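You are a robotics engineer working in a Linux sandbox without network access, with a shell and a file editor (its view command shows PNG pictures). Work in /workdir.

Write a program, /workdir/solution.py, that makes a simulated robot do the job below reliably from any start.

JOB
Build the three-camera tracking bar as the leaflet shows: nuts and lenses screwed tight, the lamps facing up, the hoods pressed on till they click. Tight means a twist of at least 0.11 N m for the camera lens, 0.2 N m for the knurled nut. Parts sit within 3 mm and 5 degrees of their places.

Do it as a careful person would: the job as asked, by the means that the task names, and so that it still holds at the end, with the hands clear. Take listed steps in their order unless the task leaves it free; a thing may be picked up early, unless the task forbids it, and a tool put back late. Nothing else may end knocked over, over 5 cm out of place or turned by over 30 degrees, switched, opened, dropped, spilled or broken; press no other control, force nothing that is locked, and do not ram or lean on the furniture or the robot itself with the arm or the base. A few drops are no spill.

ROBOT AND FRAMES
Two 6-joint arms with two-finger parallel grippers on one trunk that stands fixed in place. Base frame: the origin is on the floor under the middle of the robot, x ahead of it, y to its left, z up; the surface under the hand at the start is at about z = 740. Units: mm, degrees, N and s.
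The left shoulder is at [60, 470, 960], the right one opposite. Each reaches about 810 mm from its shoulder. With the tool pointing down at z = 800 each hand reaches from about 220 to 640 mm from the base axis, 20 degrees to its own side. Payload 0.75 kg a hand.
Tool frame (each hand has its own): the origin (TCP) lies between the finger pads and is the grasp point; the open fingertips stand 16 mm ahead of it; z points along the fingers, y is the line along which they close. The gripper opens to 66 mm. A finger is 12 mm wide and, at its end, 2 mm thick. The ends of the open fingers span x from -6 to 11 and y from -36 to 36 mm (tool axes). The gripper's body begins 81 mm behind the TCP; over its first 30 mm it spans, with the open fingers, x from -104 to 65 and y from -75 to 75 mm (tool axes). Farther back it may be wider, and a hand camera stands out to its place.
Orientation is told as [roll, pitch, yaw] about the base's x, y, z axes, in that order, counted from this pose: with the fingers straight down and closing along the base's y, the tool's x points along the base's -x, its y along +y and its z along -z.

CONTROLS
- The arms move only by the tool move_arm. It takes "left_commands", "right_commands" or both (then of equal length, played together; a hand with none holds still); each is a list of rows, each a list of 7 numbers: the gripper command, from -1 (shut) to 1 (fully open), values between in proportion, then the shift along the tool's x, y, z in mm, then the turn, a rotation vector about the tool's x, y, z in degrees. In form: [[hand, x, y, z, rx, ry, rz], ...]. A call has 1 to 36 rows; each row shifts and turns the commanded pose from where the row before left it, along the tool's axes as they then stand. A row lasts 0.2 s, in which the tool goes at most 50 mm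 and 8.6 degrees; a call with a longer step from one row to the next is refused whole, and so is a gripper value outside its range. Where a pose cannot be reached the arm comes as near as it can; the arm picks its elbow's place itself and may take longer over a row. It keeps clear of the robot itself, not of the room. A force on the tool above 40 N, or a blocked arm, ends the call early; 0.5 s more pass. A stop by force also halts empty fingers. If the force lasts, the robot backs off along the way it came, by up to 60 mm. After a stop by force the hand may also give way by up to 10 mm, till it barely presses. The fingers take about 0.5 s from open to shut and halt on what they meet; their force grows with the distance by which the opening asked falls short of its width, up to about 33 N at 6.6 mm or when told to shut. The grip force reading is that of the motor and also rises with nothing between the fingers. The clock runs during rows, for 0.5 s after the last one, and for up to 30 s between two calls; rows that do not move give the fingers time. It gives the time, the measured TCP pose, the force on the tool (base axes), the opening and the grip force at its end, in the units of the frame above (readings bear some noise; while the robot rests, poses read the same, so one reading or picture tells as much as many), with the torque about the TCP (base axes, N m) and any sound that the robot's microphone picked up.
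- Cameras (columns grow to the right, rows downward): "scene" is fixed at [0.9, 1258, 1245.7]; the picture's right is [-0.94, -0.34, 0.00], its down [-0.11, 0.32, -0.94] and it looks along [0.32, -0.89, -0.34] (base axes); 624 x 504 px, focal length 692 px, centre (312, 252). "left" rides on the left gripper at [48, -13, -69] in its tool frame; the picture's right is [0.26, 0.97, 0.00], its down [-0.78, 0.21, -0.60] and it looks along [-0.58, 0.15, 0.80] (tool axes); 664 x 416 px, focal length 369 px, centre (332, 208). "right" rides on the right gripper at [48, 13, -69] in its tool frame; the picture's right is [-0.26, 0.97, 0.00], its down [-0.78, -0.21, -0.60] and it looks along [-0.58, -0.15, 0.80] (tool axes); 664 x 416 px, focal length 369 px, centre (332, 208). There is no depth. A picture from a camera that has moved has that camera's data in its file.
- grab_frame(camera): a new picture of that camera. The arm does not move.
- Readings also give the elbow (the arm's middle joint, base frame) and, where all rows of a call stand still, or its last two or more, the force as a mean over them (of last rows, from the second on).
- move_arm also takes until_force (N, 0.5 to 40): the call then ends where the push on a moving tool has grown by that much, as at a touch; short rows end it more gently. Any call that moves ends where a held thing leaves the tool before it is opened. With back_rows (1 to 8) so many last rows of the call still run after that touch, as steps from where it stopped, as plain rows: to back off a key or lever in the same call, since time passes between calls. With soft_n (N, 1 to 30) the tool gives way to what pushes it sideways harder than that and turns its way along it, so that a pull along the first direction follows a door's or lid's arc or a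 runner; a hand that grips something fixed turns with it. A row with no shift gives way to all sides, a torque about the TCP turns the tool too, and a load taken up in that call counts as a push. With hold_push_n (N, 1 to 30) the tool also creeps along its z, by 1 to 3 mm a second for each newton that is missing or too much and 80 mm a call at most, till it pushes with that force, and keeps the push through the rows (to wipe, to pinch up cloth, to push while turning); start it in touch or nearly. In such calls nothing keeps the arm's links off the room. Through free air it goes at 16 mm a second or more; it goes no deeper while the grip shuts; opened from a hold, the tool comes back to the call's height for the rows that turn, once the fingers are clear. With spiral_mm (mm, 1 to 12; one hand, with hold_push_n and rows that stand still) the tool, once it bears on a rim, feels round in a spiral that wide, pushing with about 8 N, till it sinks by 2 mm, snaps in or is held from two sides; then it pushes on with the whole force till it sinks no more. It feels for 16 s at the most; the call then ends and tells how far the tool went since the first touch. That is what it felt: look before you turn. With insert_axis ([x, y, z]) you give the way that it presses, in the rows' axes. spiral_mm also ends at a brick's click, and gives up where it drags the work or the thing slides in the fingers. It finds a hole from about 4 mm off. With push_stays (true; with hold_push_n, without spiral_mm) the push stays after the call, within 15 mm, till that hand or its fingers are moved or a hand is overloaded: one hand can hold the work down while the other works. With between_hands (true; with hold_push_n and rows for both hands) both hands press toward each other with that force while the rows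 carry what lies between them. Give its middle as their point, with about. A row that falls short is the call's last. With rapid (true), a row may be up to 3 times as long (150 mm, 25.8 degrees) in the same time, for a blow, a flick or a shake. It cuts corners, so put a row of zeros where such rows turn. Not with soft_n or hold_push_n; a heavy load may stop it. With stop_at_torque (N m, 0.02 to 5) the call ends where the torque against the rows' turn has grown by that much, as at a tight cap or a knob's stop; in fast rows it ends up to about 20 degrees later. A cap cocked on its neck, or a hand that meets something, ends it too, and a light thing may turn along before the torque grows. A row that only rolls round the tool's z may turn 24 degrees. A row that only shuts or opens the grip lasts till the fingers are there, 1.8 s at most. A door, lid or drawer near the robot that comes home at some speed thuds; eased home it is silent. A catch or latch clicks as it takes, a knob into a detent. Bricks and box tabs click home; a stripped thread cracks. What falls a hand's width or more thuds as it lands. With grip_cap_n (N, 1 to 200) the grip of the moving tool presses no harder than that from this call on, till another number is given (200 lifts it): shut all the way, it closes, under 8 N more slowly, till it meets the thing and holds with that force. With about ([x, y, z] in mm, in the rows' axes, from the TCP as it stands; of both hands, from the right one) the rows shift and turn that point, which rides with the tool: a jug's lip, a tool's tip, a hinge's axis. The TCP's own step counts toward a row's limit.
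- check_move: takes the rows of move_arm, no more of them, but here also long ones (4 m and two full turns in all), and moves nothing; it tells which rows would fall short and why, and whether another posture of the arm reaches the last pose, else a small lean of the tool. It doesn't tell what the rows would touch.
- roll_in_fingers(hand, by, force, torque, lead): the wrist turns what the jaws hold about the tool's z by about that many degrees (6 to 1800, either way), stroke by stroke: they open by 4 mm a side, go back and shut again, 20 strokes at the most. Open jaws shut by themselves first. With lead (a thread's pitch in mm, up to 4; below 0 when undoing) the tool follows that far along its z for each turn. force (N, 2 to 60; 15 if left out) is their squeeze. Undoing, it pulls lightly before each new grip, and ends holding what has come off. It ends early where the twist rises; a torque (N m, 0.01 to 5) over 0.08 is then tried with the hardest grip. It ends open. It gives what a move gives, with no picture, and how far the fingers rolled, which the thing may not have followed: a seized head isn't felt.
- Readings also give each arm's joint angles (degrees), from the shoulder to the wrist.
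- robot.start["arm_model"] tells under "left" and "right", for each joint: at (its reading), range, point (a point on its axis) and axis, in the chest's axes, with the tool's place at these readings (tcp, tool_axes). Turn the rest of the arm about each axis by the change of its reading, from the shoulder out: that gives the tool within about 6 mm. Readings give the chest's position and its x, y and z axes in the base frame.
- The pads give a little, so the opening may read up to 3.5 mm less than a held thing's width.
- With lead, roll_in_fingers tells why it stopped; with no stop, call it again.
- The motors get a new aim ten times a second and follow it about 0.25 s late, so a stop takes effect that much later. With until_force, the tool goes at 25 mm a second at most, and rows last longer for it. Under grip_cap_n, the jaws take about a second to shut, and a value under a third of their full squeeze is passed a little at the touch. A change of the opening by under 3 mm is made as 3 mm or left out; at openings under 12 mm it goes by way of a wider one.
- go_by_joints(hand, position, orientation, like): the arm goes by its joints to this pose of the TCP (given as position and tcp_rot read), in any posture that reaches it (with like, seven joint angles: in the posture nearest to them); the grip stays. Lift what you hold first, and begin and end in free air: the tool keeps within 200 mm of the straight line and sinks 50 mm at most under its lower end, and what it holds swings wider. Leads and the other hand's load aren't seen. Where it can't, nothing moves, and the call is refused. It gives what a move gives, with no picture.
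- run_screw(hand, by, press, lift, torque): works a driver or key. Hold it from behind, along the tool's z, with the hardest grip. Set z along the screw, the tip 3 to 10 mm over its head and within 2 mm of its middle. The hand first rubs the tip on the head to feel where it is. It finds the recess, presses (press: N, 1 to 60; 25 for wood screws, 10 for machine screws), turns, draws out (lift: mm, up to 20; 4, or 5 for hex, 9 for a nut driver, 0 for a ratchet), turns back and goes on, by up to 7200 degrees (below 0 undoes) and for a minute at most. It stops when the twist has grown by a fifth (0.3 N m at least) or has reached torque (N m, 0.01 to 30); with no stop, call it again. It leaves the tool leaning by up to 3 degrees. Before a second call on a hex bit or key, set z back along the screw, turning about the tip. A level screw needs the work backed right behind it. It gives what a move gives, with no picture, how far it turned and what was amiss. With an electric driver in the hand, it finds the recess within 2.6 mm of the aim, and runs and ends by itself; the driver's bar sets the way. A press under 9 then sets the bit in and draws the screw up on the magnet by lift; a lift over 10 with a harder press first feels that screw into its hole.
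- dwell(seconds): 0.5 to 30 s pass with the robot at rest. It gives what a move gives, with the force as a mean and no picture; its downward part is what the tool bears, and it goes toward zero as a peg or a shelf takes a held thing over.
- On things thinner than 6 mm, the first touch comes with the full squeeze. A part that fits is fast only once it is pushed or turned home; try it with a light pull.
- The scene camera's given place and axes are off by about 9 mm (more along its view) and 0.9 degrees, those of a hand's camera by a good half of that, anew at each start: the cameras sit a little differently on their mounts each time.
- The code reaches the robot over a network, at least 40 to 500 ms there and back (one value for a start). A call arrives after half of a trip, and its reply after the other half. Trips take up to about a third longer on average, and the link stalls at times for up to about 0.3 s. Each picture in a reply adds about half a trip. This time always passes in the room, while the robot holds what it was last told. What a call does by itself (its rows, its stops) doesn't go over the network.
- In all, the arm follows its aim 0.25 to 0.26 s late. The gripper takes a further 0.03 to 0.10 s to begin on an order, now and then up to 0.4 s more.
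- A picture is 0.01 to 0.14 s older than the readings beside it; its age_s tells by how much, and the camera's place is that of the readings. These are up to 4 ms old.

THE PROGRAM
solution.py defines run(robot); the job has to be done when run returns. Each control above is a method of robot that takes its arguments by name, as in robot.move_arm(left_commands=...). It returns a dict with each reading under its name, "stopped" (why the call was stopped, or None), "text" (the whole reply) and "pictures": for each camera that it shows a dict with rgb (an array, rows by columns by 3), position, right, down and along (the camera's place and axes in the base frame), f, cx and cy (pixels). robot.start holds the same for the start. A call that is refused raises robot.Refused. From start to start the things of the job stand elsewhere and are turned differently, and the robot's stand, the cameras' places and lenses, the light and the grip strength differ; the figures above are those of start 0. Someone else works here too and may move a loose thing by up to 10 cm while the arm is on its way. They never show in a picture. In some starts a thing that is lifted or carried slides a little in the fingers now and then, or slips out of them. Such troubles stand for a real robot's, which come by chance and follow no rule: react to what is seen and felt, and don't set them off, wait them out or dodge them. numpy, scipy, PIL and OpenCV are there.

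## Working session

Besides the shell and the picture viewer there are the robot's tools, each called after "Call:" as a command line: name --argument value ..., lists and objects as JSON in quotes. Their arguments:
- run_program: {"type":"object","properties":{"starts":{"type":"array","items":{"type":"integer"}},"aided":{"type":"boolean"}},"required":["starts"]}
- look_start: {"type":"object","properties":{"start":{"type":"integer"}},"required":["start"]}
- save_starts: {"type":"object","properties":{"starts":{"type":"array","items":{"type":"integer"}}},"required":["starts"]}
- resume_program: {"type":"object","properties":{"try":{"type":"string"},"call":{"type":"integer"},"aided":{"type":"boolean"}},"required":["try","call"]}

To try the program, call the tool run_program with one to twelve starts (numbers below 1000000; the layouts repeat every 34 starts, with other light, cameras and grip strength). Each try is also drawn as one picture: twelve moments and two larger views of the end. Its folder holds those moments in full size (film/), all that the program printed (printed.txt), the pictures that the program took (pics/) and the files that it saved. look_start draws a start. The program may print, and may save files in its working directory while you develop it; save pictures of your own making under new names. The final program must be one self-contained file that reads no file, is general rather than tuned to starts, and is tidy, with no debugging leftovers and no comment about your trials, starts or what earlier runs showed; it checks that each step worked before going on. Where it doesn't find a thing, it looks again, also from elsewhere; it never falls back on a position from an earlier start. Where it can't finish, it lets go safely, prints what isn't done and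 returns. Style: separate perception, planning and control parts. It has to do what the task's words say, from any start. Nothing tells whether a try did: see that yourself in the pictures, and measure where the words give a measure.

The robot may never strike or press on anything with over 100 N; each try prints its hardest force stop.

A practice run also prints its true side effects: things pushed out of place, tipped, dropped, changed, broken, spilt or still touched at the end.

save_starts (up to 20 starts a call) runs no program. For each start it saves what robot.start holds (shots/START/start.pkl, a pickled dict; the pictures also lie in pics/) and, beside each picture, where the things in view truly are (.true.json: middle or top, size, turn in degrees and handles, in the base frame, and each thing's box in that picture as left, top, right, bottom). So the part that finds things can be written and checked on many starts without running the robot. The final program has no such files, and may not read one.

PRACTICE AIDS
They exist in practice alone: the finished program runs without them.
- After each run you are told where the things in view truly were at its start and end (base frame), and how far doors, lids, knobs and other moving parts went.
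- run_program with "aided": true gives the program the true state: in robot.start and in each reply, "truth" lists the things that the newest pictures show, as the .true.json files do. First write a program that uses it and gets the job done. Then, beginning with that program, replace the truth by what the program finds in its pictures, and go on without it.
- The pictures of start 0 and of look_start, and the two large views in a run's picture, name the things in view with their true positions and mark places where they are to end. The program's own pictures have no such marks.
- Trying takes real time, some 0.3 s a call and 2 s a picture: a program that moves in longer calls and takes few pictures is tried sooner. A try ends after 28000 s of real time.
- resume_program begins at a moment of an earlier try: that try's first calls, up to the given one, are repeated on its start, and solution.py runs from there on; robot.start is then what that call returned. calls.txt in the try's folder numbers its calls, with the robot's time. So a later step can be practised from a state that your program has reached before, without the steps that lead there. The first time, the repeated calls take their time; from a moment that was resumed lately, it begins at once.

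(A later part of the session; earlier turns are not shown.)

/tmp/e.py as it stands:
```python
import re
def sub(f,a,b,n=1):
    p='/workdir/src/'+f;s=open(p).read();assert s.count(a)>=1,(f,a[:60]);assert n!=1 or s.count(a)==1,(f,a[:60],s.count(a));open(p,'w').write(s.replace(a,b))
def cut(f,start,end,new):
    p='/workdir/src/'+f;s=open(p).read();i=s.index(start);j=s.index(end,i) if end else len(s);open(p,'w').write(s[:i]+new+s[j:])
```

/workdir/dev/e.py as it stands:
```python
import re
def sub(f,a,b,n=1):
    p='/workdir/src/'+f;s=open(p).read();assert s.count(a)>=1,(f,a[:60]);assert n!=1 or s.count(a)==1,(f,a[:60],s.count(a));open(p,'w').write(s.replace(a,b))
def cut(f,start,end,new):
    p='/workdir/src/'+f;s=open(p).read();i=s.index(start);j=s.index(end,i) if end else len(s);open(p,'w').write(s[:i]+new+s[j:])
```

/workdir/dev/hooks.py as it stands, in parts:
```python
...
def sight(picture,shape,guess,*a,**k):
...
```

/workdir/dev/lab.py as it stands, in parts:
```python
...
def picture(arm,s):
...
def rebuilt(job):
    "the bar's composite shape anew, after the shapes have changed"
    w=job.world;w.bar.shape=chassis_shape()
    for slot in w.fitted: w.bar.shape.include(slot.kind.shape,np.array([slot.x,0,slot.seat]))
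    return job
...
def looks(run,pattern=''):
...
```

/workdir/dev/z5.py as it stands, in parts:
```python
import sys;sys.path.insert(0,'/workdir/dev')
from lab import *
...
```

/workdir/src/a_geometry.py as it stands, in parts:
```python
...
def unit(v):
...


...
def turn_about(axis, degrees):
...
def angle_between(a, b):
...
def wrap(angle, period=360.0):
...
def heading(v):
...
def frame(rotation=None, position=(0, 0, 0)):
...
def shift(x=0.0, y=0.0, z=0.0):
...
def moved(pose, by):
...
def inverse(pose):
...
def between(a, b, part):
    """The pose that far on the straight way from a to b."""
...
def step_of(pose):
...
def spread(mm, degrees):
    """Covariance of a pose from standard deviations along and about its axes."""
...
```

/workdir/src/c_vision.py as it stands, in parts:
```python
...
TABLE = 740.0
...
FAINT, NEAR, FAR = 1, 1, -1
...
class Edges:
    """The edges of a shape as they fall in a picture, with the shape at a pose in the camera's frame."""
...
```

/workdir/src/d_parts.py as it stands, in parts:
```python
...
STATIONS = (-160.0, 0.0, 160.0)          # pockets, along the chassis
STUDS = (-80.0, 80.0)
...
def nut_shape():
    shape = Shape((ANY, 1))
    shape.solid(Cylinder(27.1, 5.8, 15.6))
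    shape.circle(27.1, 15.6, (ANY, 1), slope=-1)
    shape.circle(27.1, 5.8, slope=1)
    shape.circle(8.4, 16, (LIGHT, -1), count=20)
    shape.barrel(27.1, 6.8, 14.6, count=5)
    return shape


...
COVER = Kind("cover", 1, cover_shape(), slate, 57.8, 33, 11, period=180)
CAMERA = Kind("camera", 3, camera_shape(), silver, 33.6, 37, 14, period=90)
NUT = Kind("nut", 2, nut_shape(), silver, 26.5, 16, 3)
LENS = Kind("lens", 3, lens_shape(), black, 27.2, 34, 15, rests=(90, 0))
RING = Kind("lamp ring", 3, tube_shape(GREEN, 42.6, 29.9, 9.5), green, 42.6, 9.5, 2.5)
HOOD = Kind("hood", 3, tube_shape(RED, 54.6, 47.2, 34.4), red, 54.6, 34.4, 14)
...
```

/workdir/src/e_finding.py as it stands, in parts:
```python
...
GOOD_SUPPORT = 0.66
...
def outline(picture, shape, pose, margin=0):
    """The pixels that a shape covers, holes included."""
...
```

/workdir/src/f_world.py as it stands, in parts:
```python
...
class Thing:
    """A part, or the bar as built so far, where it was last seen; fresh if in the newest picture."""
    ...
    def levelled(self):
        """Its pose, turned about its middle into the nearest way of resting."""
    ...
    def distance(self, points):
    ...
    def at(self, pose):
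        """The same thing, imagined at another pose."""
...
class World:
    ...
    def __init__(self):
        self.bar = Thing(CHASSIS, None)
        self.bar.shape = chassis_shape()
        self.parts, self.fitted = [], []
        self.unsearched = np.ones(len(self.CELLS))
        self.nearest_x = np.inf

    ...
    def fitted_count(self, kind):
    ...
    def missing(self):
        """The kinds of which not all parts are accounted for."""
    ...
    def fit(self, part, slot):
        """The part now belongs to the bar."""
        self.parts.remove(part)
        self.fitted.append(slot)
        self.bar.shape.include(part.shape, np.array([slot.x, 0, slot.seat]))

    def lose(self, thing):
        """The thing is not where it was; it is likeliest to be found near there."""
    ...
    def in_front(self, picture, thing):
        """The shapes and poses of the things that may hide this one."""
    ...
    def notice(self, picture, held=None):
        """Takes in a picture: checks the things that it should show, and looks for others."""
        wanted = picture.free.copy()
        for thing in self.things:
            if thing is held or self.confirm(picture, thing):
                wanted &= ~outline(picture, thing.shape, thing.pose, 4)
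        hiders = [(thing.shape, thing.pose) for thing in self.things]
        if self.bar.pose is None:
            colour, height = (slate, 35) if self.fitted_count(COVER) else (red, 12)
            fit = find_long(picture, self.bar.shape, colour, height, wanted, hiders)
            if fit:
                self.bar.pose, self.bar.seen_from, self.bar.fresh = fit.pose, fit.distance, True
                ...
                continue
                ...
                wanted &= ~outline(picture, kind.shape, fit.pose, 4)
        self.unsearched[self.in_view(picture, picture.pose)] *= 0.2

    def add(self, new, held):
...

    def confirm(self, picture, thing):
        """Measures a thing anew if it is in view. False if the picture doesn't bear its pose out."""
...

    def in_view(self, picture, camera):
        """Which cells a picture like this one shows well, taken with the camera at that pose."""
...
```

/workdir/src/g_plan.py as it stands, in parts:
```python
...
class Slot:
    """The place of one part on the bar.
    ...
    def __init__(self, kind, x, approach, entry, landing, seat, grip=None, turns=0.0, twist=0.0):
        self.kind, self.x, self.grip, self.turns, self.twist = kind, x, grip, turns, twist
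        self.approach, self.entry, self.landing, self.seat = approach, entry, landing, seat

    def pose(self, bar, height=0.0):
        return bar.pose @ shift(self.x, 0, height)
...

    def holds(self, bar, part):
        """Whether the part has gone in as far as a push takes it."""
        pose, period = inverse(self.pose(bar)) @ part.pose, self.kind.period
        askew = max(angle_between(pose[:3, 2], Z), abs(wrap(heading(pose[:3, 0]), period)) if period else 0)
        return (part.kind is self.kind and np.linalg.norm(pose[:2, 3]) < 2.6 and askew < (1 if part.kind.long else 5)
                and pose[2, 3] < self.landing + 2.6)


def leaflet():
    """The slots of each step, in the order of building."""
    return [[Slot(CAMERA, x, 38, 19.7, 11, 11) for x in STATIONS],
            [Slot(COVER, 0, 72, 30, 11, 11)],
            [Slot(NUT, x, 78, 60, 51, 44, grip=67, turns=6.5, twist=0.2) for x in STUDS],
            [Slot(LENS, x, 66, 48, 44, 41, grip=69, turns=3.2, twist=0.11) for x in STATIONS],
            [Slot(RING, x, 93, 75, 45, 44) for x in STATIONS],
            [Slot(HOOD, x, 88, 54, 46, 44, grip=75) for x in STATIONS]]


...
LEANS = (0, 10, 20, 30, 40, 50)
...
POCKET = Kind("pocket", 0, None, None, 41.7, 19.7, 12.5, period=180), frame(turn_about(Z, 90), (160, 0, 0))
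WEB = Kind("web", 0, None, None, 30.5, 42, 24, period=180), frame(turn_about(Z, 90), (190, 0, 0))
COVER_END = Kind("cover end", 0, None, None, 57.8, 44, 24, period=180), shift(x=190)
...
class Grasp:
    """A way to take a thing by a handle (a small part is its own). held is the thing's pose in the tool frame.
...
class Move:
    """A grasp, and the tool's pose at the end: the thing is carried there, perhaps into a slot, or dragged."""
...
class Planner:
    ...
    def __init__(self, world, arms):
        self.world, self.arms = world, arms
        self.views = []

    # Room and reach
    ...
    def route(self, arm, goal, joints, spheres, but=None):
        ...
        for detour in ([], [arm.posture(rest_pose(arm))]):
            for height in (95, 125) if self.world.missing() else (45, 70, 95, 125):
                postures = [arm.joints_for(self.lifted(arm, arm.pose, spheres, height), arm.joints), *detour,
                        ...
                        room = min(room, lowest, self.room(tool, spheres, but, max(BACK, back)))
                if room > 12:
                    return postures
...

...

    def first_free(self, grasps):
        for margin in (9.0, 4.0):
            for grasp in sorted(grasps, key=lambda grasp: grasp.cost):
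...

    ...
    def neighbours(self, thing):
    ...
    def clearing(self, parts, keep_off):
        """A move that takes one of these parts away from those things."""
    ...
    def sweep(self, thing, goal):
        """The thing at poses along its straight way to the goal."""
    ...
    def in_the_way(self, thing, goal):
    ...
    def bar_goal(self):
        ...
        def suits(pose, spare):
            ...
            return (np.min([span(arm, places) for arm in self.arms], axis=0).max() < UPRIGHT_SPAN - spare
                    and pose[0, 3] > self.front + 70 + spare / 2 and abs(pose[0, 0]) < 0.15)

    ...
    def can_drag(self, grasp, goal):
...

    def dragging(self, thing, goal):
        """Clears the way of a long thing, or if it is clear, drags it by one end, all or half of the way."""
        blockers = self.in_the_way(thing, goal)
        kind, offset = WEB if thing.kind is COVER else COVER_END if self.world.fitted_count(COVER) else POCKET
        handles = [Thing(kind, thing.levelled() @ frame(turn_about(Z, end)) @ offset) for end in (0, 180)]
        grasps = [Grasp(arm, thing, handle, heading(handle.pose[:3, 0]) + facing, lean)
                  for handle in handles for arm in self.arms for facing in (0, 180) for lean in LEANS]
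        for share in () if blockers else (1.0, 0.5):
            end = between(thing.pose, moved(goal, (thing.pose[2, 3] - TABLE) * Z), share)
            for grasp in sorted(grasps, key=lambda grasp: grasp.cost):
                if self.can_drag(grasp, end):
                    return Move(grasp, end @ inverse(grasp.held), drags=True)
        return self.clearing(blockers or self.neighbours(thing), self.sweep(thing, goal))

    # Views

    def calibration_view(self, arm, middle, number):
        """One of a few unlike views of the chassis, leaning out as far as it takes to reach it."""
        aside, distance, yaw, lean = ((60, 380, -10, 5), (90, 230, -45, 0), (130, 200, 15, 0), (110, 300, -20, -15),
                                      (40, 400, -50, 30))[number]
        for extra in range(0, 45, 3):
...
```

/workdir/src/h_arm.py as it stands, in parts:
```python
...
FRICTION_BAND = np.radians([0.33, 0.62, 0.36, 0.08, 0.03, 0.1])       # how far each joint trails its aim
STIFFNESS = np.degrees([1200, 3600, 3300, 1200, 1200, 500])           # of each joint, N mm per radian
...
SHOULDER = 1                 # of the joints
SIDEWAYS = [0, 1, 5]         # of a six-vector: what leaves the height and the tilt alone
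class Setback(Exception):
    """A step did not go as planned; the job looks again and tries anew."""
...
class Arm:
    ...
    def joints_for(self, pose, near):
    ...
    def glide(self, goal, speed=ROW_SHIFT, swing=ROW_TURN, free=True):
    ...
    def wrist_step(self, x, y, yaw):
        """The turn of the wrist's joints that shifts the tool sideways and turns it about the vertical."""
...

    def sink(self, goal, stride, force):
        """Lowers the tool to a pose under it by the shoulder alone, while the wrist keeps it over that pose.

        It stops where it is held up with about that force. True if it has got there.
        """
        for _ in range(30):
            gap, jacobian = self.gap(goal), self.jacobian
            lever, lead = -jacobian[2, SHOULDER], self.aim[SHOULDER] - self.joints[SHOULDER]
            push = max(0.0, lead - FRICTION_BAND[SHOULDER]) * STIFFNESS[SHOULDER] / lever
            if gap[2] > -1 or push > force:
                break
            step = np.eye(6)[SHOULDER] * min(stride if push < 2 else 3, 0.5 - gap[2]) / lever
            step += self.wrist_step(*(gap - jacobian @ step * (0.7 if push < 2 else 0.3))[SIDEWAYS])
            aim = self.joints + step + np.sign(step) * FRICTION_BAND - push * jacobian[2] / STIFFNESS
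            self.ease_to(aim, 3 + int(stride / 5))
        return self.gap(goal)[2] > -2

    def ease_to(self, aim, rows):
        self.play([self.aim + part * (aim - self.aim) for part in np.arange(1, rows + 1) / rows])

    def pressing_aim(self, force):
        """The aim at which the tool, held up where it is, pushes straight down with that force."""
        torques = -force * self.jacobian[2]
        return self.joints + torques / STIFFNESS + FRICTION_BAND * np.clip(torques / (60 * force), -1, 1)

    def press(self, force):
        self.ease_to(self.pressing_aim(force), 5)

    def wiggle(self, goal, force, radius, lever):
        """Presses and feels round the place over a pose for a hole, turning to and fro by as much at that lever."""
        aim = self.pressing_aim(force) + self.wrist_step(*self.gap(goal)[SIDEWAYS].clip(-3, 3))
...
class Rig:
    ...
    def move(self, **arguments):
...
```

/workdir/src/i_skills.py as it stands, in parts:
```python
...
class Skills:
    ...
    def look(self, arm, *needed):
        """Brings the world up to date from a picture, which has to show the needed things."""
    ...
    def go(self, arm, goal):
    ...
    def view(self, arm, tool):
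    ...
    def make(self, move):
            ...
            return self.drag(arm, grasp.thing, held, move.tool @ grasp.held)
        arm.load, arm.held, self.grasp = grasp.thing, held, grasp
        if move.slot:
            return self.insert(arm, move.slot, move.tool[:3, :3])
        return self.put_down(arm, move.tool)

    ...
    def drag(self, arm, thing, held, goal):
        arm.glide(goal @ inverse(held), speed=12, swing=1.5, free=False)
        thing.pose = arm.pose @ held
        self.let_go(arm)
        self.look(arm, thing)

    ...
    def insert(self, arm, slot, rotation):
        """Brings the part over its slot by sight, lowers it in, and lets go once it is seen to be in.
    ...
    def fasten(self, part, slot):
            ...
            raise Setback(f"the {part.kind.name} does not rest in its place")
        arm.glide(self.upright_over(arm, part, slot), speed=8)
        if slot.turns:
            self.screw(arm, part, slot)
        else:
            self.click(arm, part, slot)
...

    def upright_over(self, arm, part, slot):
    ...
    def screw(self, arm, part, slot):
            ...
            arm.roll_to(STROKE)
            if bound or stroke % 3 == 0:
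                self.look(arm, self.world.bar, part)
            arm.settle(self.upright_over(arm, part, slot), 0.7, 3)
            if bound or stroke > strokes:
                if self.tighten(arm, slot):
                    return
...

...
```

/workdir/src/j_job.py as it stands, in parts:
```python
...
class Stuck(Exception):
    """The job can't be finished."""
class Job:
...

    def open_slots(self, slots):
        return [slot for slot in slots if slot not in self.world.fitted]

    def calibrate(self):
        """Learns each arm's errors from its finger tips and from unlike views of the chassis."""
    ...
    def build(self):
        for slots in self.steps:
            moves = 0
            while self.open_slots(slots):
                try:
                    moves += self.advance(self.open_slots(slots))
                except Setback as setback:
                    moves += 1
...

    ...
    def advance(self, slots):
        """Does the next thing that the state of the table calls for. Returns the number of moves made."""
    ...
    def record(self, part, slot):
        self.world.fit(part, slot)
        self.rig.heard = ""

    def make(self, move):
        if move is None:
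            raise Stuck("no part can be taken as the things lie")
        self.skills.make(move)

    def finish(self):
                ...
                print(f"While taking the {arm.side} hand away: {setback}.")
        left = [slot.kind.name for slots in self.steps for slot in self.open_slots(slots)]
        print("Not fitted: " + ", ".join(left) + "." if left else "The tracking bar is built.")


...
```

```bash
cd /workdir && cat > /tmp/e4.py <<'E'
import sys;sys.path.insert(0,'/workdir/dev')
from e import *
sub('d_parts.py','27.1, 5.8','27, 5.8',2);sub('d_parts.py','27.1, 15.6','27, 15.6');sub('d_parts.py','27.1, 6.8','27, 6.8')
f='g_plan.py'
sub(f,'''        self.approach, self.entry, self.landing, self.seat = approach, entry, landing, seat
''','''        self.approach, self.entry, self.landing, self.seat = approach, entry, landing, seat
        self.begun = False           # whether a part may be partly screwed on
''')
cut(f,'    def holds(self','def leaflet','''    def holds(self, bar, part):
        """Whether the part has gone in as far as a push takes it."""
        pose, period = inverse(self.pose(bar)) @ part.pose, self.kind.period
        askew = max(angle_between(pose[:3, 2], Z), abs(wrap(heading(pose[:3, 0]), period)) if period else 0)
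        aside, high = np.linalg.norm(pose[:2, 3]), pose[2, 3] - self.landing
        if part.kind is not self.kind:
            return False
        if self.begun:
            return aside < 8 and askew < 20
        return aside < 2.8 and askew < (1.2 if part.kind.long else 5) and high < (4.5 if self.kind is NUT else 2.8)


''')
sub(f,'''    return [[Slot(CAMERA, x, 38, 19.7, 11, 11) for x in STATIONS],
            [Slot(COVER, 0, 72, 30, 11, 11)],
            [Slot(NUT, x, 78, 60, 51, 44, grip=67, turns=6.5, twist=0.2) for x in STUDS],
            [Slot(LENS, x, 66, 48, 44, 41, grip=69, turns=3.2, twist=0.11) for x in STATIONS],
            [Slot(RING, x, 93, 75, 45, 44) for x in STATIONS],
            [Slot(HOOD, x, 88, 54, 46, 44, grip=75) for x in STATIONS]]''','''    return [[Slot(CAMERA, x, 40, 19.7, 11, 11) for x in STATIONS],
            [Slot(COVER, 0, 78, 30, 11, 11)],
            [Slot(NUT, x, 80, 60, 51, 44, grip=67, turns=6.5, twist=0.2) for x in STUDS],
            [Slot(LENS, x, 68, 48, 44, 41, grip=69, turns=3.2, twist=0.11) for x in STATIONS],
            [Slot(RING, x, 95, 75, 45, 44) for x in STATIONS],
            [Slot(HOOD, x, 92, 54, 46, 44, grip=75) for x in STATIONS]]''')
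sub(f,'''        self.views = []
''','''        self.views, self.failed = [], []
''')
sub(f,'(95, 125) if self.world.missing() else (45, 70, 95, 125)','(100, 130) if self.world.missing() else (50, 75, 100, 130)')
sub(f,'if room > 12:','if room > 17:')
sub(f,'''    def first_free(self, grasps):
''','''    def doubt(self, grasp):
        """A cost for grasps like those that have failed lately."""
        return 30 * sum(old.arm is grasp.arm and old.thing.kind is grasp.thing.kind
                        and np.abs(step_of(inverse(old.planned) @ grasp.planned) / np.repeat([60, 0.16], 3)).max() < 1
                        for old in self.failed)

    def first_free(self, grasps):
        for grasp in grasps:
            grasp.cost += self.doubt(grasp)
''')
sub(f,'''and pose[0, 3] > self.front + 70 + spare / 2 and abs(pose[0, 0]) < 0.15)''','''and pose[0, 3] > self.front + 65 + spare and abs(pose[0, 0]) < 0.15)''')
cut(f,'    def dragging(self','    # Views','''    def dragging(self, thing, goal):
        """Clears the way of a long thing, or if it is clear, drags it all or half of the way.

        It swings round as it is dragged, so it is taken by the end that has farther to go.
        """
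        blockers = self.in_the_way(thing, goal)
        kind, offset = WEB if thing.kind is COVER else COVER_END if self.world.fitted_count(COVER) else POCKET
        grasps = []
        for end, arm, facing, lean in itertools.product((0, 180), self.arms, (0, 180), LEANS):
            handle, there = (pose @ frame(turn_about(Z, end)) @ offset for pose in (thing.levelled(), goal))
            grasps.append(Grasp(arm, thing, Thing(kind, handle), heading(handle[:3, 0]) + facing, lean))
            grasps[-1].cost += self.doubt(grasps[-1]) - 3 * np.linalg.norm((there - handle)[:2, 3])
        for share in () if blockers else (1.0, 0.5):
            end = between(thing.pose, moved(goal, (thing.pose[2, 3] - TABLE) * Z), share)
            for grasp in sorted(grasps, key=lambda grasp: grasp.cost):
                if self.can_drag(grasp, end):
                    return Move(grasp, end @ inverse(grasp.held), drags=True)
        return self.clearing(blockers or self.neighbours(thing), self.sweep(thing, goal))

''')
f='h_arm.py'
cut(f,'    def sink(self','    def ease_to','''    def sink(self, goal, stride, force):
        """Lowers the tool to a pose under it by the shoulder alone, while the wrist keeps it over that pose.

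        It stops where it is held up with about that force. True if it has got there.
        """
        heights = [np.inf] * 3
        for _ in range(30):
            gap, jacobian = self.gap(goal), self.jacobian
            lever, lead = -jacobian[2, SHOULDER], self.aim[SHOULDER] - self.joints[SHOULDER]
            push = max(0.0, lead - FRICTION_BAND[SHOULDER]) * STIFFNESS[SHOULDER] / lever
            if gap[2] > -1.2 or push > force or heights[-3] + gap[2] < 0.7:
                break
            heights.append(-gap[2])
            step = np.eye(6)[SHOULDER] * min(stride if push < 2 else 3, max(2, 0.5 - gap[2])) / lever
            step += self.wrist_step(*(gap - jacobian @ step * (0.7 if push < 2 else 0.3))[SIDEWAYS])
            aim = self.joints + step + np.sign(step) * FRICTION_BAND - push * jacobian[2] / STIFFNESS
            self.ease_to(aim, 3 + int(stride / 5))
        return self.gap(goal)[2] > -2.2

    def haul(self, goal):
        """Drags what the fingers hold to a pose, and pulls harder for as long as it lags."""
        self.glide(goal, speed=12, swing=1.5, free=False)
        for _ in range(4):
            lag = self.gap(goal)[:3] * (1, 1, 0)
            if np.linalg.norm(lag) < 3:
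                return
            step = self.joints_for(moved(self.pose, unit(lag) * min(12, np.linalg.norm(lag))), self.joints) - self.joints
            self.ease_to(self.aim + 0.9 * step, 5)

''')
f='i_skills.py'
sub(f,'''        arm.load, arm.held, self.grasp = grasp.thing, held, grasp
''','''        arm.load, arm.held, self.grasp = grasp.thing, held, grasp
        arm.glide(moved(arm.pose, 30 * Z), speed=15)
''')
sub(f,'''        arm.glide(goal @ inverse(held), speed=12, swing=1.5, free=False)
        thing.pose = arm.pose @ held
''','''        start, handle = thing.pose, (inverse(thing.pose) @ arm.pose)[:3, 3]
        arm.haul(goal @ inverse(held))
        thing.pose = arm.pose @ held
''')
E
python /tmp/e4.py; sed -n '/MOVE.*drag/,/^==/p' runs/030_start14/out.txt runs/030_start1/out.txt runs/030_start24/out.txt runs/030_start7/out.txt | cut -c1-170 | grep -v settle | head -70
```

```text
  MOVE right chassis [555.7 -31.6 746.5] lean 10 twist 0.0 yaw 3 -> drag [437.   40.  746.5] yaw 0
    look 142 r chassis s0.99 [555.9 -33.4 747.6] y92.3 t0.1 |T [556.0, -36.0, 770.0] y-88.0 t0
    taken open 40.6 off [0.7 0.1 2. ] F [ 5.6  1.6 -0.7]
    look 153 r chassis s1.00 [477.3  18.9 747.9] y82.3 t0.0 |T [478.0, 16.0, 770.0] y-98.0 t0
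== call 153 t 373 real 386 step camera x3 missing []
  MOVE left chassis [477.3  18.9 747.9] lean 0 twist 0.0 yaw -8 -> drag [437.   40.  747.9] yaw 0
    look 156 l chassis s0.86 [477.7  17.8 748.8] y82.3 t0.2 |T [478.0, 16.0, 770.0] y-98.0 t0
    taken open 40.6 off [0.6 0.7 1. ] F [ 4.  -1.3  5.1]
    look 165 l chassis s0.82 [440.1  35.2 748.4] y91.1 t0.3 |T [440.0, 33.0, 770.0] y-89.0 t0
== call 165 t 401 real 407 step camera x3 missing []
  MOVE right cover [679.8 -92.4 755.7] lean 30 twist 0.0 yaw -0 -> drag [529.2  60.  755.7] yaw -0
    look 241 r cover s0.97 [678.6 -95.2 755.5] y89.8 t0.2 |T [678.0, -98.0, 758.0] y-90.0 t0
    taken open 28.8 off [ 0.2 -0.2  0.3] F [-10.1  -4.2   1.4]
    look 251 r cover s1.00 [540.7  54.1 755.9] y88.8 t0.2 |T [539.0, 52.0, 758.0] y-91.0 t0
== call 251 t 577 real 602 step cover x1 missing []
  MOVE right chassis [430.8 -22.5 746.8] lean 0 twist 0.0 yaw -1 -> drag [427.  -40.  746.8] yaw -0
    look 54 r chassis s0.92 [429.9 -23.4 748.3] y88.8 t0.2 |T [430.0, -24.0, 770.0] y-91.0 t0
    taken open 40.7 off [0.7 0.4 1.4] F [-1.4 -1.1  5.9]
    look 61 r chassis s0.85 [427.8 -26.7 748.1] y88.9 t0.2 |T [428.0, -27.0, 770.0] y-91.0 t0
== call 61 t 127 real 151 step camera x3 missing []
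  MOVE left cover [533.4   3.5 755.4] lean 0 twist 0.0 yaw 3 -> drag [517.4  40.  755.4] yaw -0
    look 155 l cover s0.95 [533.    3.  757.1] y93.1 t0.2 |T [533.0, 4.0, 758.0] y93.0 t0
    taken open 28.9 off [-0.4 -0.2  1.4] F [-0.4  1.7 -0.3]
    look 164 l cover s0.96 [516.6  35.1 757.8] y90.1 t0.3 |T [517.0, 36.0, 758.0] y90.0 t0
== call 164 t 292 real 348 step cover x1 missing []
  MOVE left cover [516.6  35.1 757.8] lean 0 twist 0.0 yaw 0 -> drag [517.4  40.  757.8] yaw -0
    look 166 l cover s0.97 [516.5  34.9 757.9] y90.1 t0.3 |T [517.0, 36.0, 758.0] y90.0 t0
    taken open 28.9 off [0.7 0.3 0.5] F [-4.3  3.7  2. ]
    look 175 l cover s0.97 [516.   35.6 757.5] y90.2 t0.3 |T [516.0, 36.0, 758.0] y90.0 t0
== call 175 t 310 real 366 step cover x1 missing []
  MOVE left cover [516.9  35.  756.7] lean 0 twist 0.0 yaw 0 -> drag [501.   40.  756.7] yaw -0
    look 200 l cover s0.98 [514.5  32.2 757.6] y90.5 t0.1 |T [514.0, 33.0, 758.0] y90.0 t0
    taken open 28.9 off [0.8 0.3 1.1] F [-7.7  6.2  0.9]
    look 208 l cover s0.98 [504.5  38.4 757.8] y90.7 t0.3 |T [505.0, 39.0, 758.0] y91.0 t0
== call 208 t 375 real 435 step cover x1 missing []
  MOVE right chassis [356.9 -44.8 747.3] lean 0 twist 0.0 yaw 4 -> drag [377.  -40.  747.3] yaw 0
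    look 239 r chassis s0.92 [358.6 -41.9 748.2] y94.0 t0.2 |T [359.0, -43.0, 770.0] y-86.0 t0
    taken open 40.7 off [-0.1  0.3  1.4] F [ 0.6 -0.8  5.6]
    look 247 r chassis s0.92 [359.2 -41.5 748.3] y93.9 t0.3 |T [359.0, -43.0, 770.0] y-86.0 t0
== call 247 t 457 real 546 step cover x1 missing []
  MOVE right chassis [359.2 -41.5 748.3] lean 0 twist 0.0 yaw 4 -> drag [377.  -40.  748.3] yaw 0
    look 249 r chassis s0.92 [358.5 -41.7 748.3] y94.0 t0.3 |T [359.0, -43.0, 770.0] y-86.0 t0
    taken open 40.7 off [-0.5  0.2 -0.6] F [1.5 1.3 3.5]
    look 256 r chassis s0.90 [358.9 -41.5 748.2] y93.9 t0.3 |T [359.0, -43.0, 770.0] y-86.0 t0
== call 256 t 472 real 562 step cover x1 missing []
  MOVE right chassis [358.9 -41.5 748.2] lean 0 twist 0.0 yaw 4 -> drag [377.  -40.  748.2] yaw 0
    look 258 r chassis s0.90 [358.5 -41.7 748.5] y94.1 t0.3 |T [359.0, -43.0, 770.0] y-86.0 t0
    taken open 40.7 off [-0.6 -0.3 -1.2] F [-1.3  0.2  3. ]
    look 265 r chassis s0.92 [358.7 -42.  748. ] y93.9 t0.3 |T [359.0, -43.0, 770.0] y-86.0 t0
== call 265 t 487 real 578 step cover x1 missing []
  MOVE right chassis [358.7 -42.  748. ] lean 0 twist 0.0 yaw 4 -> drag [377. -40. 748.] yaw 0
    look 267 r chassis s0.90 [358.7 -42.  748.2] y94.0 t0.3 |T [359.0, -43.0, 770.0] y-86.0 t0
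    taken open 40.7 off [ 1.2 -0.1  0.2] F [-0.8 -1.1  4.3]
    look 275 r chassis s0.92 [359.  -42.4 748. ] y93.9 t0.3 |T [359.0, -44.0, 770.0] y-86.0 t0
== call 275 t 503 real 595 step cover x1 missing []
  MOVE right chassis [359.  -42.4 748. ] lean 0 twist 0.0 yaw 4 -> drag [377. -40. 748.] yaw 0
    look 277 r chassis s0.91 [358.4 -42.3 748. ] y94.0 t0.3 |T [359.0, -44.0, 770.0] y-86.0 t0
    taken open 40.7 off [ 0.5 -0.4 -0.2] F [-0.4  1.6  5.5]
    look 284 r chassis s0.92 [359.1 -42.4 747.9] y93.9 t0.3 |T [359.0, -44.0, 770.0] y-86.0 t0
== call 284 t 518 real 611 step cover x1 missing []
  MOVE right chassis [359.1 -42.4 747.9] lean 0 twist 0.0 yaw 4 -> drag [377.  -40.  747.9] yaw 0
    look 286 r chassis s0.91 [358.6 -42.2 748. ] y94.0 t0.3 |T [359.0, -44.0, 770.0] y-86.0 t0
    taken open 40.7 off [0.8 0.  1.2] F [-2.6 -3.8  5.3]
    look 295 r chassis s0.90 [359.2 -42.3 747.8] y93.9 t0.4 |T [359.0, -44.0, 770.0] y-86.0 t0
== call 295 t 535 real 632 step cover x1 missing []
  MOVE right chassis [359.2 -42.3 747.8] lean 0 twist 0.0 yaw 4 -> drag [377.  -40.  747.8] yaw 0
    look 297 r chassis s0.90 [358.6 -42.4 748.1] y94.0 t0.2 |T [359.0, -44.0, 770.0] y-86.0 t0
    taken open 40.7 off [ 0.2 -0.4  1. ] F [-1.4 -1.8  3.9]
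    look 305 r chassis s0.90 [359.  -42.5 747.9] y93.9 t0.3 |T [359.0, -44.0, 770.0] y-86.0 t0
== call 305 t 552 real 650 step cover x1 missing []
```

```bash
cd /workdir && cat > /tmp/e5.py <<'E'
import sys;sys.path.insert(0,'/workdir/dev')
from e import *
sub('i_skills.py','''        start, handle = thing.pose, (inverse(thing.pose) @ arm.pose)[:3, 3]
''','')
f='f_world.py'
cut(f,'    def confirm(self','    def in_view','''    def search_slots(self, picture):
        """Looks for missing parts in the slots that are being filled."""
        for slot in self.open_slots if self.bar.pose is not None else ():
            for height in {slot.landing, slot.seat}:
                part = Thing(slot.kind, slot.pose(self.bar, height))
                if slot.kind in self.missing() and not any(slot.holds(self.bar, other) for other in self.parts):
                    fit = self.measure(picture, part)
                    if fit and fit.support > 0.8 and self.colour_share(picture, part.at(fit.pose)) > 0.25:
                        self.add(Thing(slot.kind, fit.pose, fit.distance), None)

    def measure(self, picture, thing):
        """The best fit of a thing near where it is thought to be, or None if that isn't in view."""
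        long, guess, hiders, back = thing.kind.long, thing.levelled(), self.in_front(picture, thing), inverse(picture.pose)
        edges = Edges(picture, thing.shape, back @ guess, [(shape, back @ pose) for shape, pose in hiders])
        if (len(edges.points) < 25 if long else edges.share < 0.45) or thing.distance(picture.pose[None, :3, 3]) > 480:
            return None
        if thing is self.bar:
            guess[2, 3] = TABLE
        guesses = [(guess, 0), (guess, 12)]
        if thing.lying:
            guesses += [(guess @ frame(turn_about(Y, 180), thing.kind.height * Z), slide) for slide in (0, 12)]
        if long:
            guesses += [(guess @ shift(x=x), 0) for x in (-5, 5)]

        def merit(fit):
            return fit.support * fit.count ** 0.25 * (1 - 0.006 * np.linalg.norm(thing.at(fit.pose).middle - thing.middle))

        doubt = spread((4, 4, 2), (0.4, 0.4, 1.5 if long else 6))
        return max((sight(picture, thing.shape, guess, doubt, slide=slide, hidden_by=hiders) for guess, slide in guesses),
                   key=merit)

    def colour_share(self, picture, thing):
        """How much of the thing's place in the picture has its colour; all of it, if too little is in view."""
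        pixels = outline(picture, thing.shape, thing.pose) & picture.free
        for other in self.things:
            if other is not thing.original and other.distance(np.linspace(thing.middle + 20 * Z, picture.pose[:3, 3], 20)).min() < 10:
                pixels &= ~outline(picture, other.shape, other.pose, 3)
        return thing.kind.colour(picture)[pixels].mean() if pixels.sum() > 100 else 1.0

    def confirm(self, picture, thing):
        """Measures a thing anew if it is in view. False if the picture doesn't bear its pose out."""
        fit, thing.fresh = self.measure(picture, thing), False
        if fit is None:
            return True
        if fit.support > GOOD_SUPPORT:
            if fit.distance < max(250, thing.seen_from):
                thing.pose, thing.seen_from, thing.fresh = fit.pose, fit.distance, True
            return True
        if fit.support < 0.45 and fit.count > 100 if thing.kind.long else self.colour_share(picture, thing) < 0.12:
            self.lose(thing)
        return False

''')
sub(f,'''        self.parts, self.fitted = [], []
''','''        self.parts, self.fitted, self.open_slots = [], [], []
''')
sub(f,'''        self.unsearched[self.in_view(picture, picture.pose)] *= 0.2
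''','''        self.search_slots(picture)
        self.unsearched[self.in_view(picture, picture.pose)] *= 0.2
''')
sub(f,'''        self.fitted.append(slot)
''','''        self.open_slots.remove(slot)
        self.fitted.append(slot)
''')
f='j_job.py'
sub(f,'''    def open_slots(self, slots):
        return [slot for slot in slots if slot not in self.world.fitted]

''','')
sub(f,'''            moves = 0
            while self.open_slots(slots):
                try:
                    moves += self.advance(self.open_slots(slots))
''','''            self.world.open_slots, moves = [slot for slot in slots if slot not in self.world.fitted], 0
            while self.world.open_slots:
                try:
                    moves += self.advance(self.world.open_slots)
''')
sub(f,'''        self.rig.heard = ""

    def make(self, move):
        if move is None:
            raise Stuck("no part can be taken as the things lie")
        self.skills.make(move)
''','''        self.rig.heard, self.planner.failed = "", []

    def make(self, move):
        if move is None:
            raise Stuck("no part can be taken as the things lie")
        self.planner.failed.append(move.grasp)
        self.skills.make(move)
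        self.planner.failed.pop()
''')
sub(f,'for slot in self.open_slots(slots)]\n        print','for slot in slots if slot not in self.world.fitted]\n        print')
f='i_skills.py'
sub(f,'''        arm.glide(self.upright_over(arm, part, slot), speed=8)
        if slot.turns:
''','''        arm.glide(self.upright_over(arm, part, slot), speed=8)
        if slot.turns:
            slot.begun = True
''')
sub(f,'''            if bound or stroke % 3 == 0:
                self.look(arm, self.world.bar, part)
''','''            if bound or stroke % 3 == 0:
                self.look(arm)
                if self.world.bar.pose is None or part not in self.world.parts:
                    raise Setback(f"the {part.kind.name} is not seen on the bar")
''')
E
python /tmp/e5.py; sed -i "s/    w=job.world;w.bar.shape=chassis_shape()/    w=job.world;w.bar.shape=chassis_shape();w.__dict__.setdefault('open_slots',[]);[s.__dict__.setdefault('begun',False) for s in sum(job.steps,[])]/" dev/lab.py; python dev/z5.py 'chassis.*nut' 9 030_start0 030_start2; (python dev/simplan.py $(seq 0 16) > /tmp/a.txt & python dev/simplan.py $(seq 17 33) > /tmp/b.txt; wait; cat /tmp/a.txt /tmp/b.txt)
```

```text
start0 162  chassis 0.92/320 nut 0.98/57 err [-0.2  0.5  1.1] z68 
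start2 240  chassis 0.92/249 nut 0.96/56 err [0.1 1.2 0.4] z76 
start2 293  chassis 0.94/245 nut 0.98/62 err [ 0.3  0.8 -0.1] z75 
start2 357  chassis 1.00/120 nut 0.98/60 err [ 0.  -0.8  1.2] z67 
start2 413  chassis 0.99/139 nut 0.93/60 err [-0.1 -1.1  0.5] z68 
0 ok 23 2s [] IISIIIIRIRIRISISISIISII
1 ok 22 2s [] SIISIDIIIRIRIRIIIISIII
2 ok 25 3s [] DSIISIDIISIRIRIRISIIISIII
3 ok 23 3s [] RDIIIDIISISRIIRIIIISIII
4 ok 22 2s [] SDIIIIIIRIRIRISIIISIII
5 ok 27 4s [] SSDIIIDIIIRIRIDDSRISIIISIII
6 ok 25 3s [] DSIIIDIIIRISRIRISIIISISII
7 ok 22 3s [] DSIIIDIIIRIRIRIIIISIII
8 ok 23 3s [] DIIIDIISISRIRIRISIIIIII
9 ok 22 3s [] SDISIIDIIIRIRIRIIIIIII
10 ok 23 3s [] DIIIDISIIRIRIRISIIISIII
   left [('ring', 318.0, -94.0, -27), ('ring', 384.0, -413.0, 55), ('ring', 402.0, -229.0, -129), ('lens', 608.0, 289.0, -132), ('hood', 607.0, -427.0, 132), ('lens', 453.0, 369.0, -149), ('hood', 558.0, -326.0, -112), ('lens', 688.0, 326.0, -85), ('hood', 296.0, -347.0, 130)] nx 296.0
11 STUCK no nut is found 6 1s ['nut'] S:meraL0(307,171>296,20) I:meraR0 I:meraL0 I:meraL0 D:overR10>515,-40 I:overR30
12 ok 22 3s [] SIIIDIIIRIRIRISIIISIII
13 ok 22 2s [] DSIIIDIIIRIRIRISIIIIII
14 ok 27 4s [] SSSRSSDIIIDIIIRIIRISIIISIII
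15 ok 25 3s [] DSIISIDIIISRIRIRISIIISIII
16 ok 24 4s [] SIIISDIIIRIRIRISIISISIII
17 ok 23 2s [] DIIIIIIRIRIDSRISIIISIII
18 ok 28 4s [] SDSIIIDIIIRISRIDDSRISIIISIII
19 ok 27 6s [] SSRSSDSIIIDIIIRIIRIIIISIISI
20 ok 22 3s [] DIIIDIIISRIRIRISIIIIII
21 ok 23 3s [] SSDIIIDIIIRIRIRIIIISIII
22 ok 21 2s [] IIIDIIIRIRIRISIIISIII
23 ok 27 4s [] SSDSIIIDISIIRIRIRISIIISIISI
24 ok 27 4s [] SSRDIIIDIIIISRIRISISIISISII
25 ok 22 3s [] RDIIIDIIIRIISRISIIIIII
26 ok 27 3s [] SRDSIISIDIIIRIISRISIIISIISI
27 ok 25 4s [] SSDIIIDIIIRIRISRISIIISIII
28 ok 23 3s [] SDIIIDIIIRIRIRISIIISIII
29 ok 23 2s [] IISIDIIIRISRIRISIIIIISI
30 ok 25 3s [] DSIIIDIIIRISRISRISIIIIISI
31 ok 27 3s [] SSDSIISIDIIIRIRISRISIIISIII
32 ok 23 3s [] DSIIIDIIIRIRIRIIIISIISI
   left [('ring', 425.0, -483.0, -25), ('ring', 555.0, -526.0, -44), ('ring', 343.0, -306.0, 121), ('lens', 507.0, 370.0, -101), ('hood', 527.0, -361.0, -69), ('lens', 425.0, 192.0, 20), ('hood', 727.0, -287.0, 74), ('lens', 363.0, 209.0, 77), ('hood', 696.0, -409.0, 36)] nx 323.0
33 STUCK no nut is found 11 2s ['nut'] S:meraL0(379,111>428,320) D:ssisR0>437,-120 S:meraL0(428,320>323,0) I:meraR0 S:meraL0(363,380>323,0) I:meraL0 S:meraL30(639,295>323,0) I:meraR0 D:overL20>527,-40 I:overR30 I:nutR0
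```

```bash
cd /workdir
rm -f STOP; G="(8,3,2200,2400,'')" python tools/build.py dev
```

```text
2355 lines
```

Call:
run_program --starts '[0,3,12,22]' --aided true

```text
start 0: the program ran to its end; ended at 1223 s after 607 calls; force stops 0; side effects: none; picture: runs/031_start0/film.png
truly, at the start (base frame, mm): tracker chassis middle [424.0, 107.0, 770.0], turned -91.0 degrees; tracker cover middle [542.0, 121.0, 758.0], turned 87.0 degrees; tracker camera middle [404.0, 374.0, 758.0], turned -39.0 degrees; lamp ring middle [590.0, -131.0, 745.0], turned 26.0 degrees; tracker camera middle [615.0, 406.0, 758.0], turned -26.0 degrees; lamp ring middle [282.0, -210.0, 745.0], turned 139.0 degrees; tracker camera middle [643.0, 161.0, 758.0], turned 141.0 degrees; lamp ring middle [421.0, -179.0, 745.0], turned -154.0 degrees; camera lens middle [515.0, 410.0, 754.0], turned -10.0 degrees; lens hood middle [327.0, -50.0, 758.0], turned 59.0 degrees; camera lens middle [327.0, 534.0, 754.0], turned 178.0 degrees; lens hood middle [522.0, -312.0, 758.0], turned 26.0 degrees; camera lens middle [324.0, 156.0, 754.0], turned -124.0 degrees; lens hood middle [385.0, -335.0, 758.0], turned -90.0 degrees; knurled nut middle [299.0, 31.0, 748.0], turned 46.0 degrees; knurled nut middle [341.0, 329.0, 748.0], turned -160.0 degrees
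truly, at the end (base frame, mm): tracker chassis middle [399.0, 127.0, 770.0], turned -97.0 degrees; tracker cover middle [398.0, 128.0, 769.0], turned 83.0 degrees; tracker camera middle [380.0, -32.0, 769.0], turned -97.0 degrees; lamp ring middle [590.0, -131.0, 745.0], turned 26.0 degrees; tracker camera middle [419.0, 285.0, 769.0], turned 83.0 degrees; lamp ring middle [421.0, -179.0, 745.0], turned -154.0 degrees; camera lens middle [317.0, -15.0, 754.0], turned 105.0 degrees; lens hood middle [314.0, -60.0, 758.0], turned 63.0 degrees; camera lens middle [327.0, 534.0, 754.0], turned 178.0 degrees; lens hood middle [522.0, -312.0, 758.0], turned 26.0 degrees; lens hood middle [385.0, -335.0, 758.0], turned -90.0 degrees; knurled nut middle [409.0, 206.0, 792.0], turned 80.0 degrees; knurled nut middle [389.0, 47.0, 792.0], turned -176.0 degrees
Trying anew: the camera is not seen where it should be.
Trying anew: the nut is not seen on the bar.
Trying anew: the lens is not seen where it should be.
Trying anew: the lens is not seen where it should be.
Trying anew: the fingers did not close on the lens as they should.
dev abort

start 3: the program ran to its end; ended at 1418 s after 860 calls; force stops 1, the hardest at 40 N; side effects: none; picture: runs/031_start3/film.png
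truly, at the start (base frame, mm): tracker chassis middle [459.0, 32.0, 770.0], turned -91.0 degrees; tracker cover middle [551.0, 30.0, 758.0], turned -89.0 degrees; tracker camera middle [576.0, 362.0, 758.0], turned 145.0 degrees; lamp ring middle [346.0, -263.0, 745.0], turned 83.0 degrees; tracker camera middle [311.0, 25.0, 758.0], turned -66.0 degrees; lamp ring middle [345.0, -193.0, 745.0], turned 98.0 degrees; tracker camera middle [288.0, 318.0, 758.0], turned 86.0 degrees; lamp ring middle [364.0, -93.0, 745.0], turned -179.0 degrees; camera lens middle [377.0, 114.0, 754.0], turned 42.0 degrees; lens hood middle [463.0, -399.0, 758.0], turned -76.0 degrees; camera lens middle [441.0, 455.0, 754.0], turned 14.0 degrees; lens hood middle [569.0, -392.0, 758.0], turned 172.0 degrees; camera lens middle [354.0, 219.0, 754.0], turned 151.0 degrees; lens hood middle [343.0, -373.0, 758.0], turned 11.0 degrees; knurled nut middle [295.0, 208.0, 748.0], turned 159.0 degrees; knurled nut middle [653.0, -161.0, 748.0], turned 45.0 degrees
truly, at the end (base frame, mm): tracker chassis middle [434.0, 36.0, 770.0], turned -92.0 degrees; tracker cover middle [434.0, 37.0, 769.0], turned -91.0 degrees; tracker camera middle [434.0, 36.0, 769.0], turned 179.0 degrees; lamp ring middle [346.0, -263.0, 745.0], turned 83.0 degrees; tracker camera middle [430.0, -124.0, 769.0], turned -91.0 degrees; lamp ring middle [345.0, -193.0, 745.0], turned 98.0 degrees; tracker camera middle [438.0, 196.0, 769.0], turned 88.0 degrees; lamp ring middle [364.0, -93.0, 745.0], turned -179.0 degrees; camera lens middle [365.0, 313.0, 757.0], turned -166.0 degrees; lens hood middle [463.0, -399.0, 758.0], turned -76.0 degrees; camera lens middle [441.0, 455.0, 754.0], turned 14.0 degrees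; lens hood middle [569.0, -392.0, 758.0], turned 172.0 degrees; camera lens middle [354.0, 219.0, 754.0], turned 151.0 degrees; lens hood middle [343.0, -373.0, 758.0], turned 11.0 degrees; knurled nut middle [432.0, -44.0, 799.0], turned -27.0 degrees; knurled nut middle [653.0, -161.0, 748.0], turned 45.0 degrees
Trying anew: stopped in row 2 (right hand): the force on the tool passed its limit at 40 N (the readings are from after the stop); the commanded pose is now the measured one.
Trying anew: the nut does not get tight.
Trying anew: the nut does not get tight.
dev abort

start 12: the program ran to its end; ended at 1260 s after 844 calls; force stops 0; side effects: none; picture: runs/031_start12/film.png
truly, at the start (base frame, mm): tracker chassis middle [430.0, -50.0, 770.0], turned -90.0 degrees; tracker cover middle [557.0, 4.0, 758.0], turned 89.0 degrees; tracker camera middle [590.0, 343.0, 758.0], turned 137.0 degrees; lamp ring middle [326.0, -355.0, 745.0], turned 40.0 degrees; tracker camera middle [394.0, 274.0, 758.0], turned -159.0 degrees; lamp ring middle [279.0, -164.0, 745.0], turned 111.0 degrees; tracker camera middle [339.0, 400.0, 758.0], turned -107.0 degrees; lamp ring middle [569.0, -457.0, 745.0], turned 91.0 degrees; camera lens middle [309.0, 316.0, 754.0], turned 141.0 degrees; lens hood middle [295.0, -456.0, 758.0], turned 102.0 degrees; camera lens middle [466.0, 222.0, 754.0], turned -76.0 degrees; lens hood middle [494.0, -498.0, 758.0], turned 9.0 degrees; camera lens middle [322.0, 24.0, 754.0], turned -22.0 degrees; lens hood middle [455.0, -353.0, 758.0], turned 156.0 degrees; knurled nut middle [289.0, 128.0, 748.0], turned 22.0 degrees; knurled nut middle [309.0, -90.0, 748.0], turned 4.0 degrees
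truly, at the end (base frame, mm): tracker chassis middle [434.0, -43.0, 770.0], turned -90.0 degrees; tracker cover middle [435.0, -42.0, 769.0], turned 90.0 degrees; tracker camera middle [434.0, -43.0, 769.0], turned 90.0 degrees; lamp ring middle [326.0, -355.0, 745.0], turned 40.0 degrees; tracker camera middle [435.0, -203.0, 769.0], turned -180.0 degrees; lamp ring middle [279.0, -164.0, 745.0], turned 111.0 degrees; tracker camera middle [433.0, 117.0, 769.0], turned -90.0 degrees; lamp ring middle [569.0, -457.0, 745.0], turned 91.0 degrees; camera lens middle [309.0, 316.0, 754.0], turned 141.0 degrees; camera lens middle [466.0, 222.0, 754.0], turned -76.0 degrees; lens hood middle [494.0, -498.0, 758.0], turned 9.0 degrees; camera lens middle [322.0, 24.0, 754.0], turned -22.0 degrees; lens hood middle [455.0, -353.0, 758.0], turned 156.0 degrees; knurled nut middle [289.0, 128.0, 748.0], turned 22.0 degrees; knurled nut middle [434.0, -123.0, 799.0], turned -136.0 degrees; tracker leaflet middle [728.0, -53.0, 873.0], turned -83.0 degrees
Trying anew: the camera is not seen where it should be.
Trying anew: the nut does not get tight.
Trying anew: the nut does not get tight.
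Trying anew: the nut does not get tight.
dev abort

start 22: the program ran to its end; ended at 1203 s after 502 calls; force stops 0; side effects: none; picture: runs/031_start22/film.png
truly, at the start (base frame, mm): tracker chassis middle [430.0, -50.0, 770.0], turned -90.0 degrees; tracker cover middle [560.0, -12.0, 758.0], turned -105.0 degrees; tracker camera middle [348.0, 65.0, 758.0], turned -12.0 degrees; lamp ring middle [620.0, -380.0, 745.0], turned -147.0 degrees; tracker camera middle [567.0, 353.0, 758.0], turned -119.0 degrees; lamp ring middle [531.0, -286.0, 745.0], turned -92.0 degrees; tracker camera middle [312.0, 299.0, 758.0], turned -178.0 degrees; lamp ring middle [502.0, -535.0, 745.0], turned -36.0 degrees; camera lens middle [402.0, 402.0, 754.0], turned 96.0 degrees; lens hood middle [309.0, -336.0, 758.0], turned 20.0 degrees; camera lens middle [347.0, 159.0, 754.0], turned -127.0 degrees; lens hood middle [310.0, -147.0, 758.0], turned 110.0 degrees; camera lens middle [388.0, 348.0, 754.0], turned -24.0 degrees; lens hood middle [501.0, -448.0, 758.0], turned -77.0 degrees; knurled nut middle [266.0, 8.0, 748.0], turned 50.0 degrees; knurled nut middle [403.0, -335.0, 748.0], turned -163.0 degrees
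truly, at the end (base frame, mm): tracker chassis middle [381.0, -5.0, 770.0], turned -80.0 degrees; tracker cover middle [382.0, -6.0, 769.0], turned -80.0 degrees; tracker camera middle [409.0, -163.0, 769.0], turned -80.0 degrees; lamp ring middle [620.0, -380.0, 745.0], turned -147.0 degrees; tracker camera middle [354.0, 153.0, 769.0], turned -80.0 degrees; lamp ring middle [531.0, -286.0, 745.0], turned -92.0 degrees; tracker camera middle [381.0, -5.0, 769.0], turned 100.0 degrees; lamp ring middle [502.0, -535.0, 745.0], turned -36.0 degrees; camera lens middle [402.0, 402.0, 754.0], turned 96.0 degrees; lens hood middle [309.0, -336.0, 758.0], turned 20.0 degrees; camera lens middle [280.0, 201.0, 754.0], turned -34.0 degrees; lens hood middle [310.0, -147.0, 758.0], turned 110.0 degrees; camera lens middle [388.0, 348.0, 754.0], turned -24.0 degrees; lens hood middle [501.0, -448.0, 758.0], turned -77.0 degrees; knurled nut middle [367.0, 74.0, 792.0], turned 108.0 degrees; knurled nut middle [403.0, -335.0, 748.0], turned -163.0 degrees
Trying anew: the nut is not seen on the bar.
Trying anew: the nut is not seen on the bar.
Trying anew: the nut is not seen on the bar.
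dev abort
```

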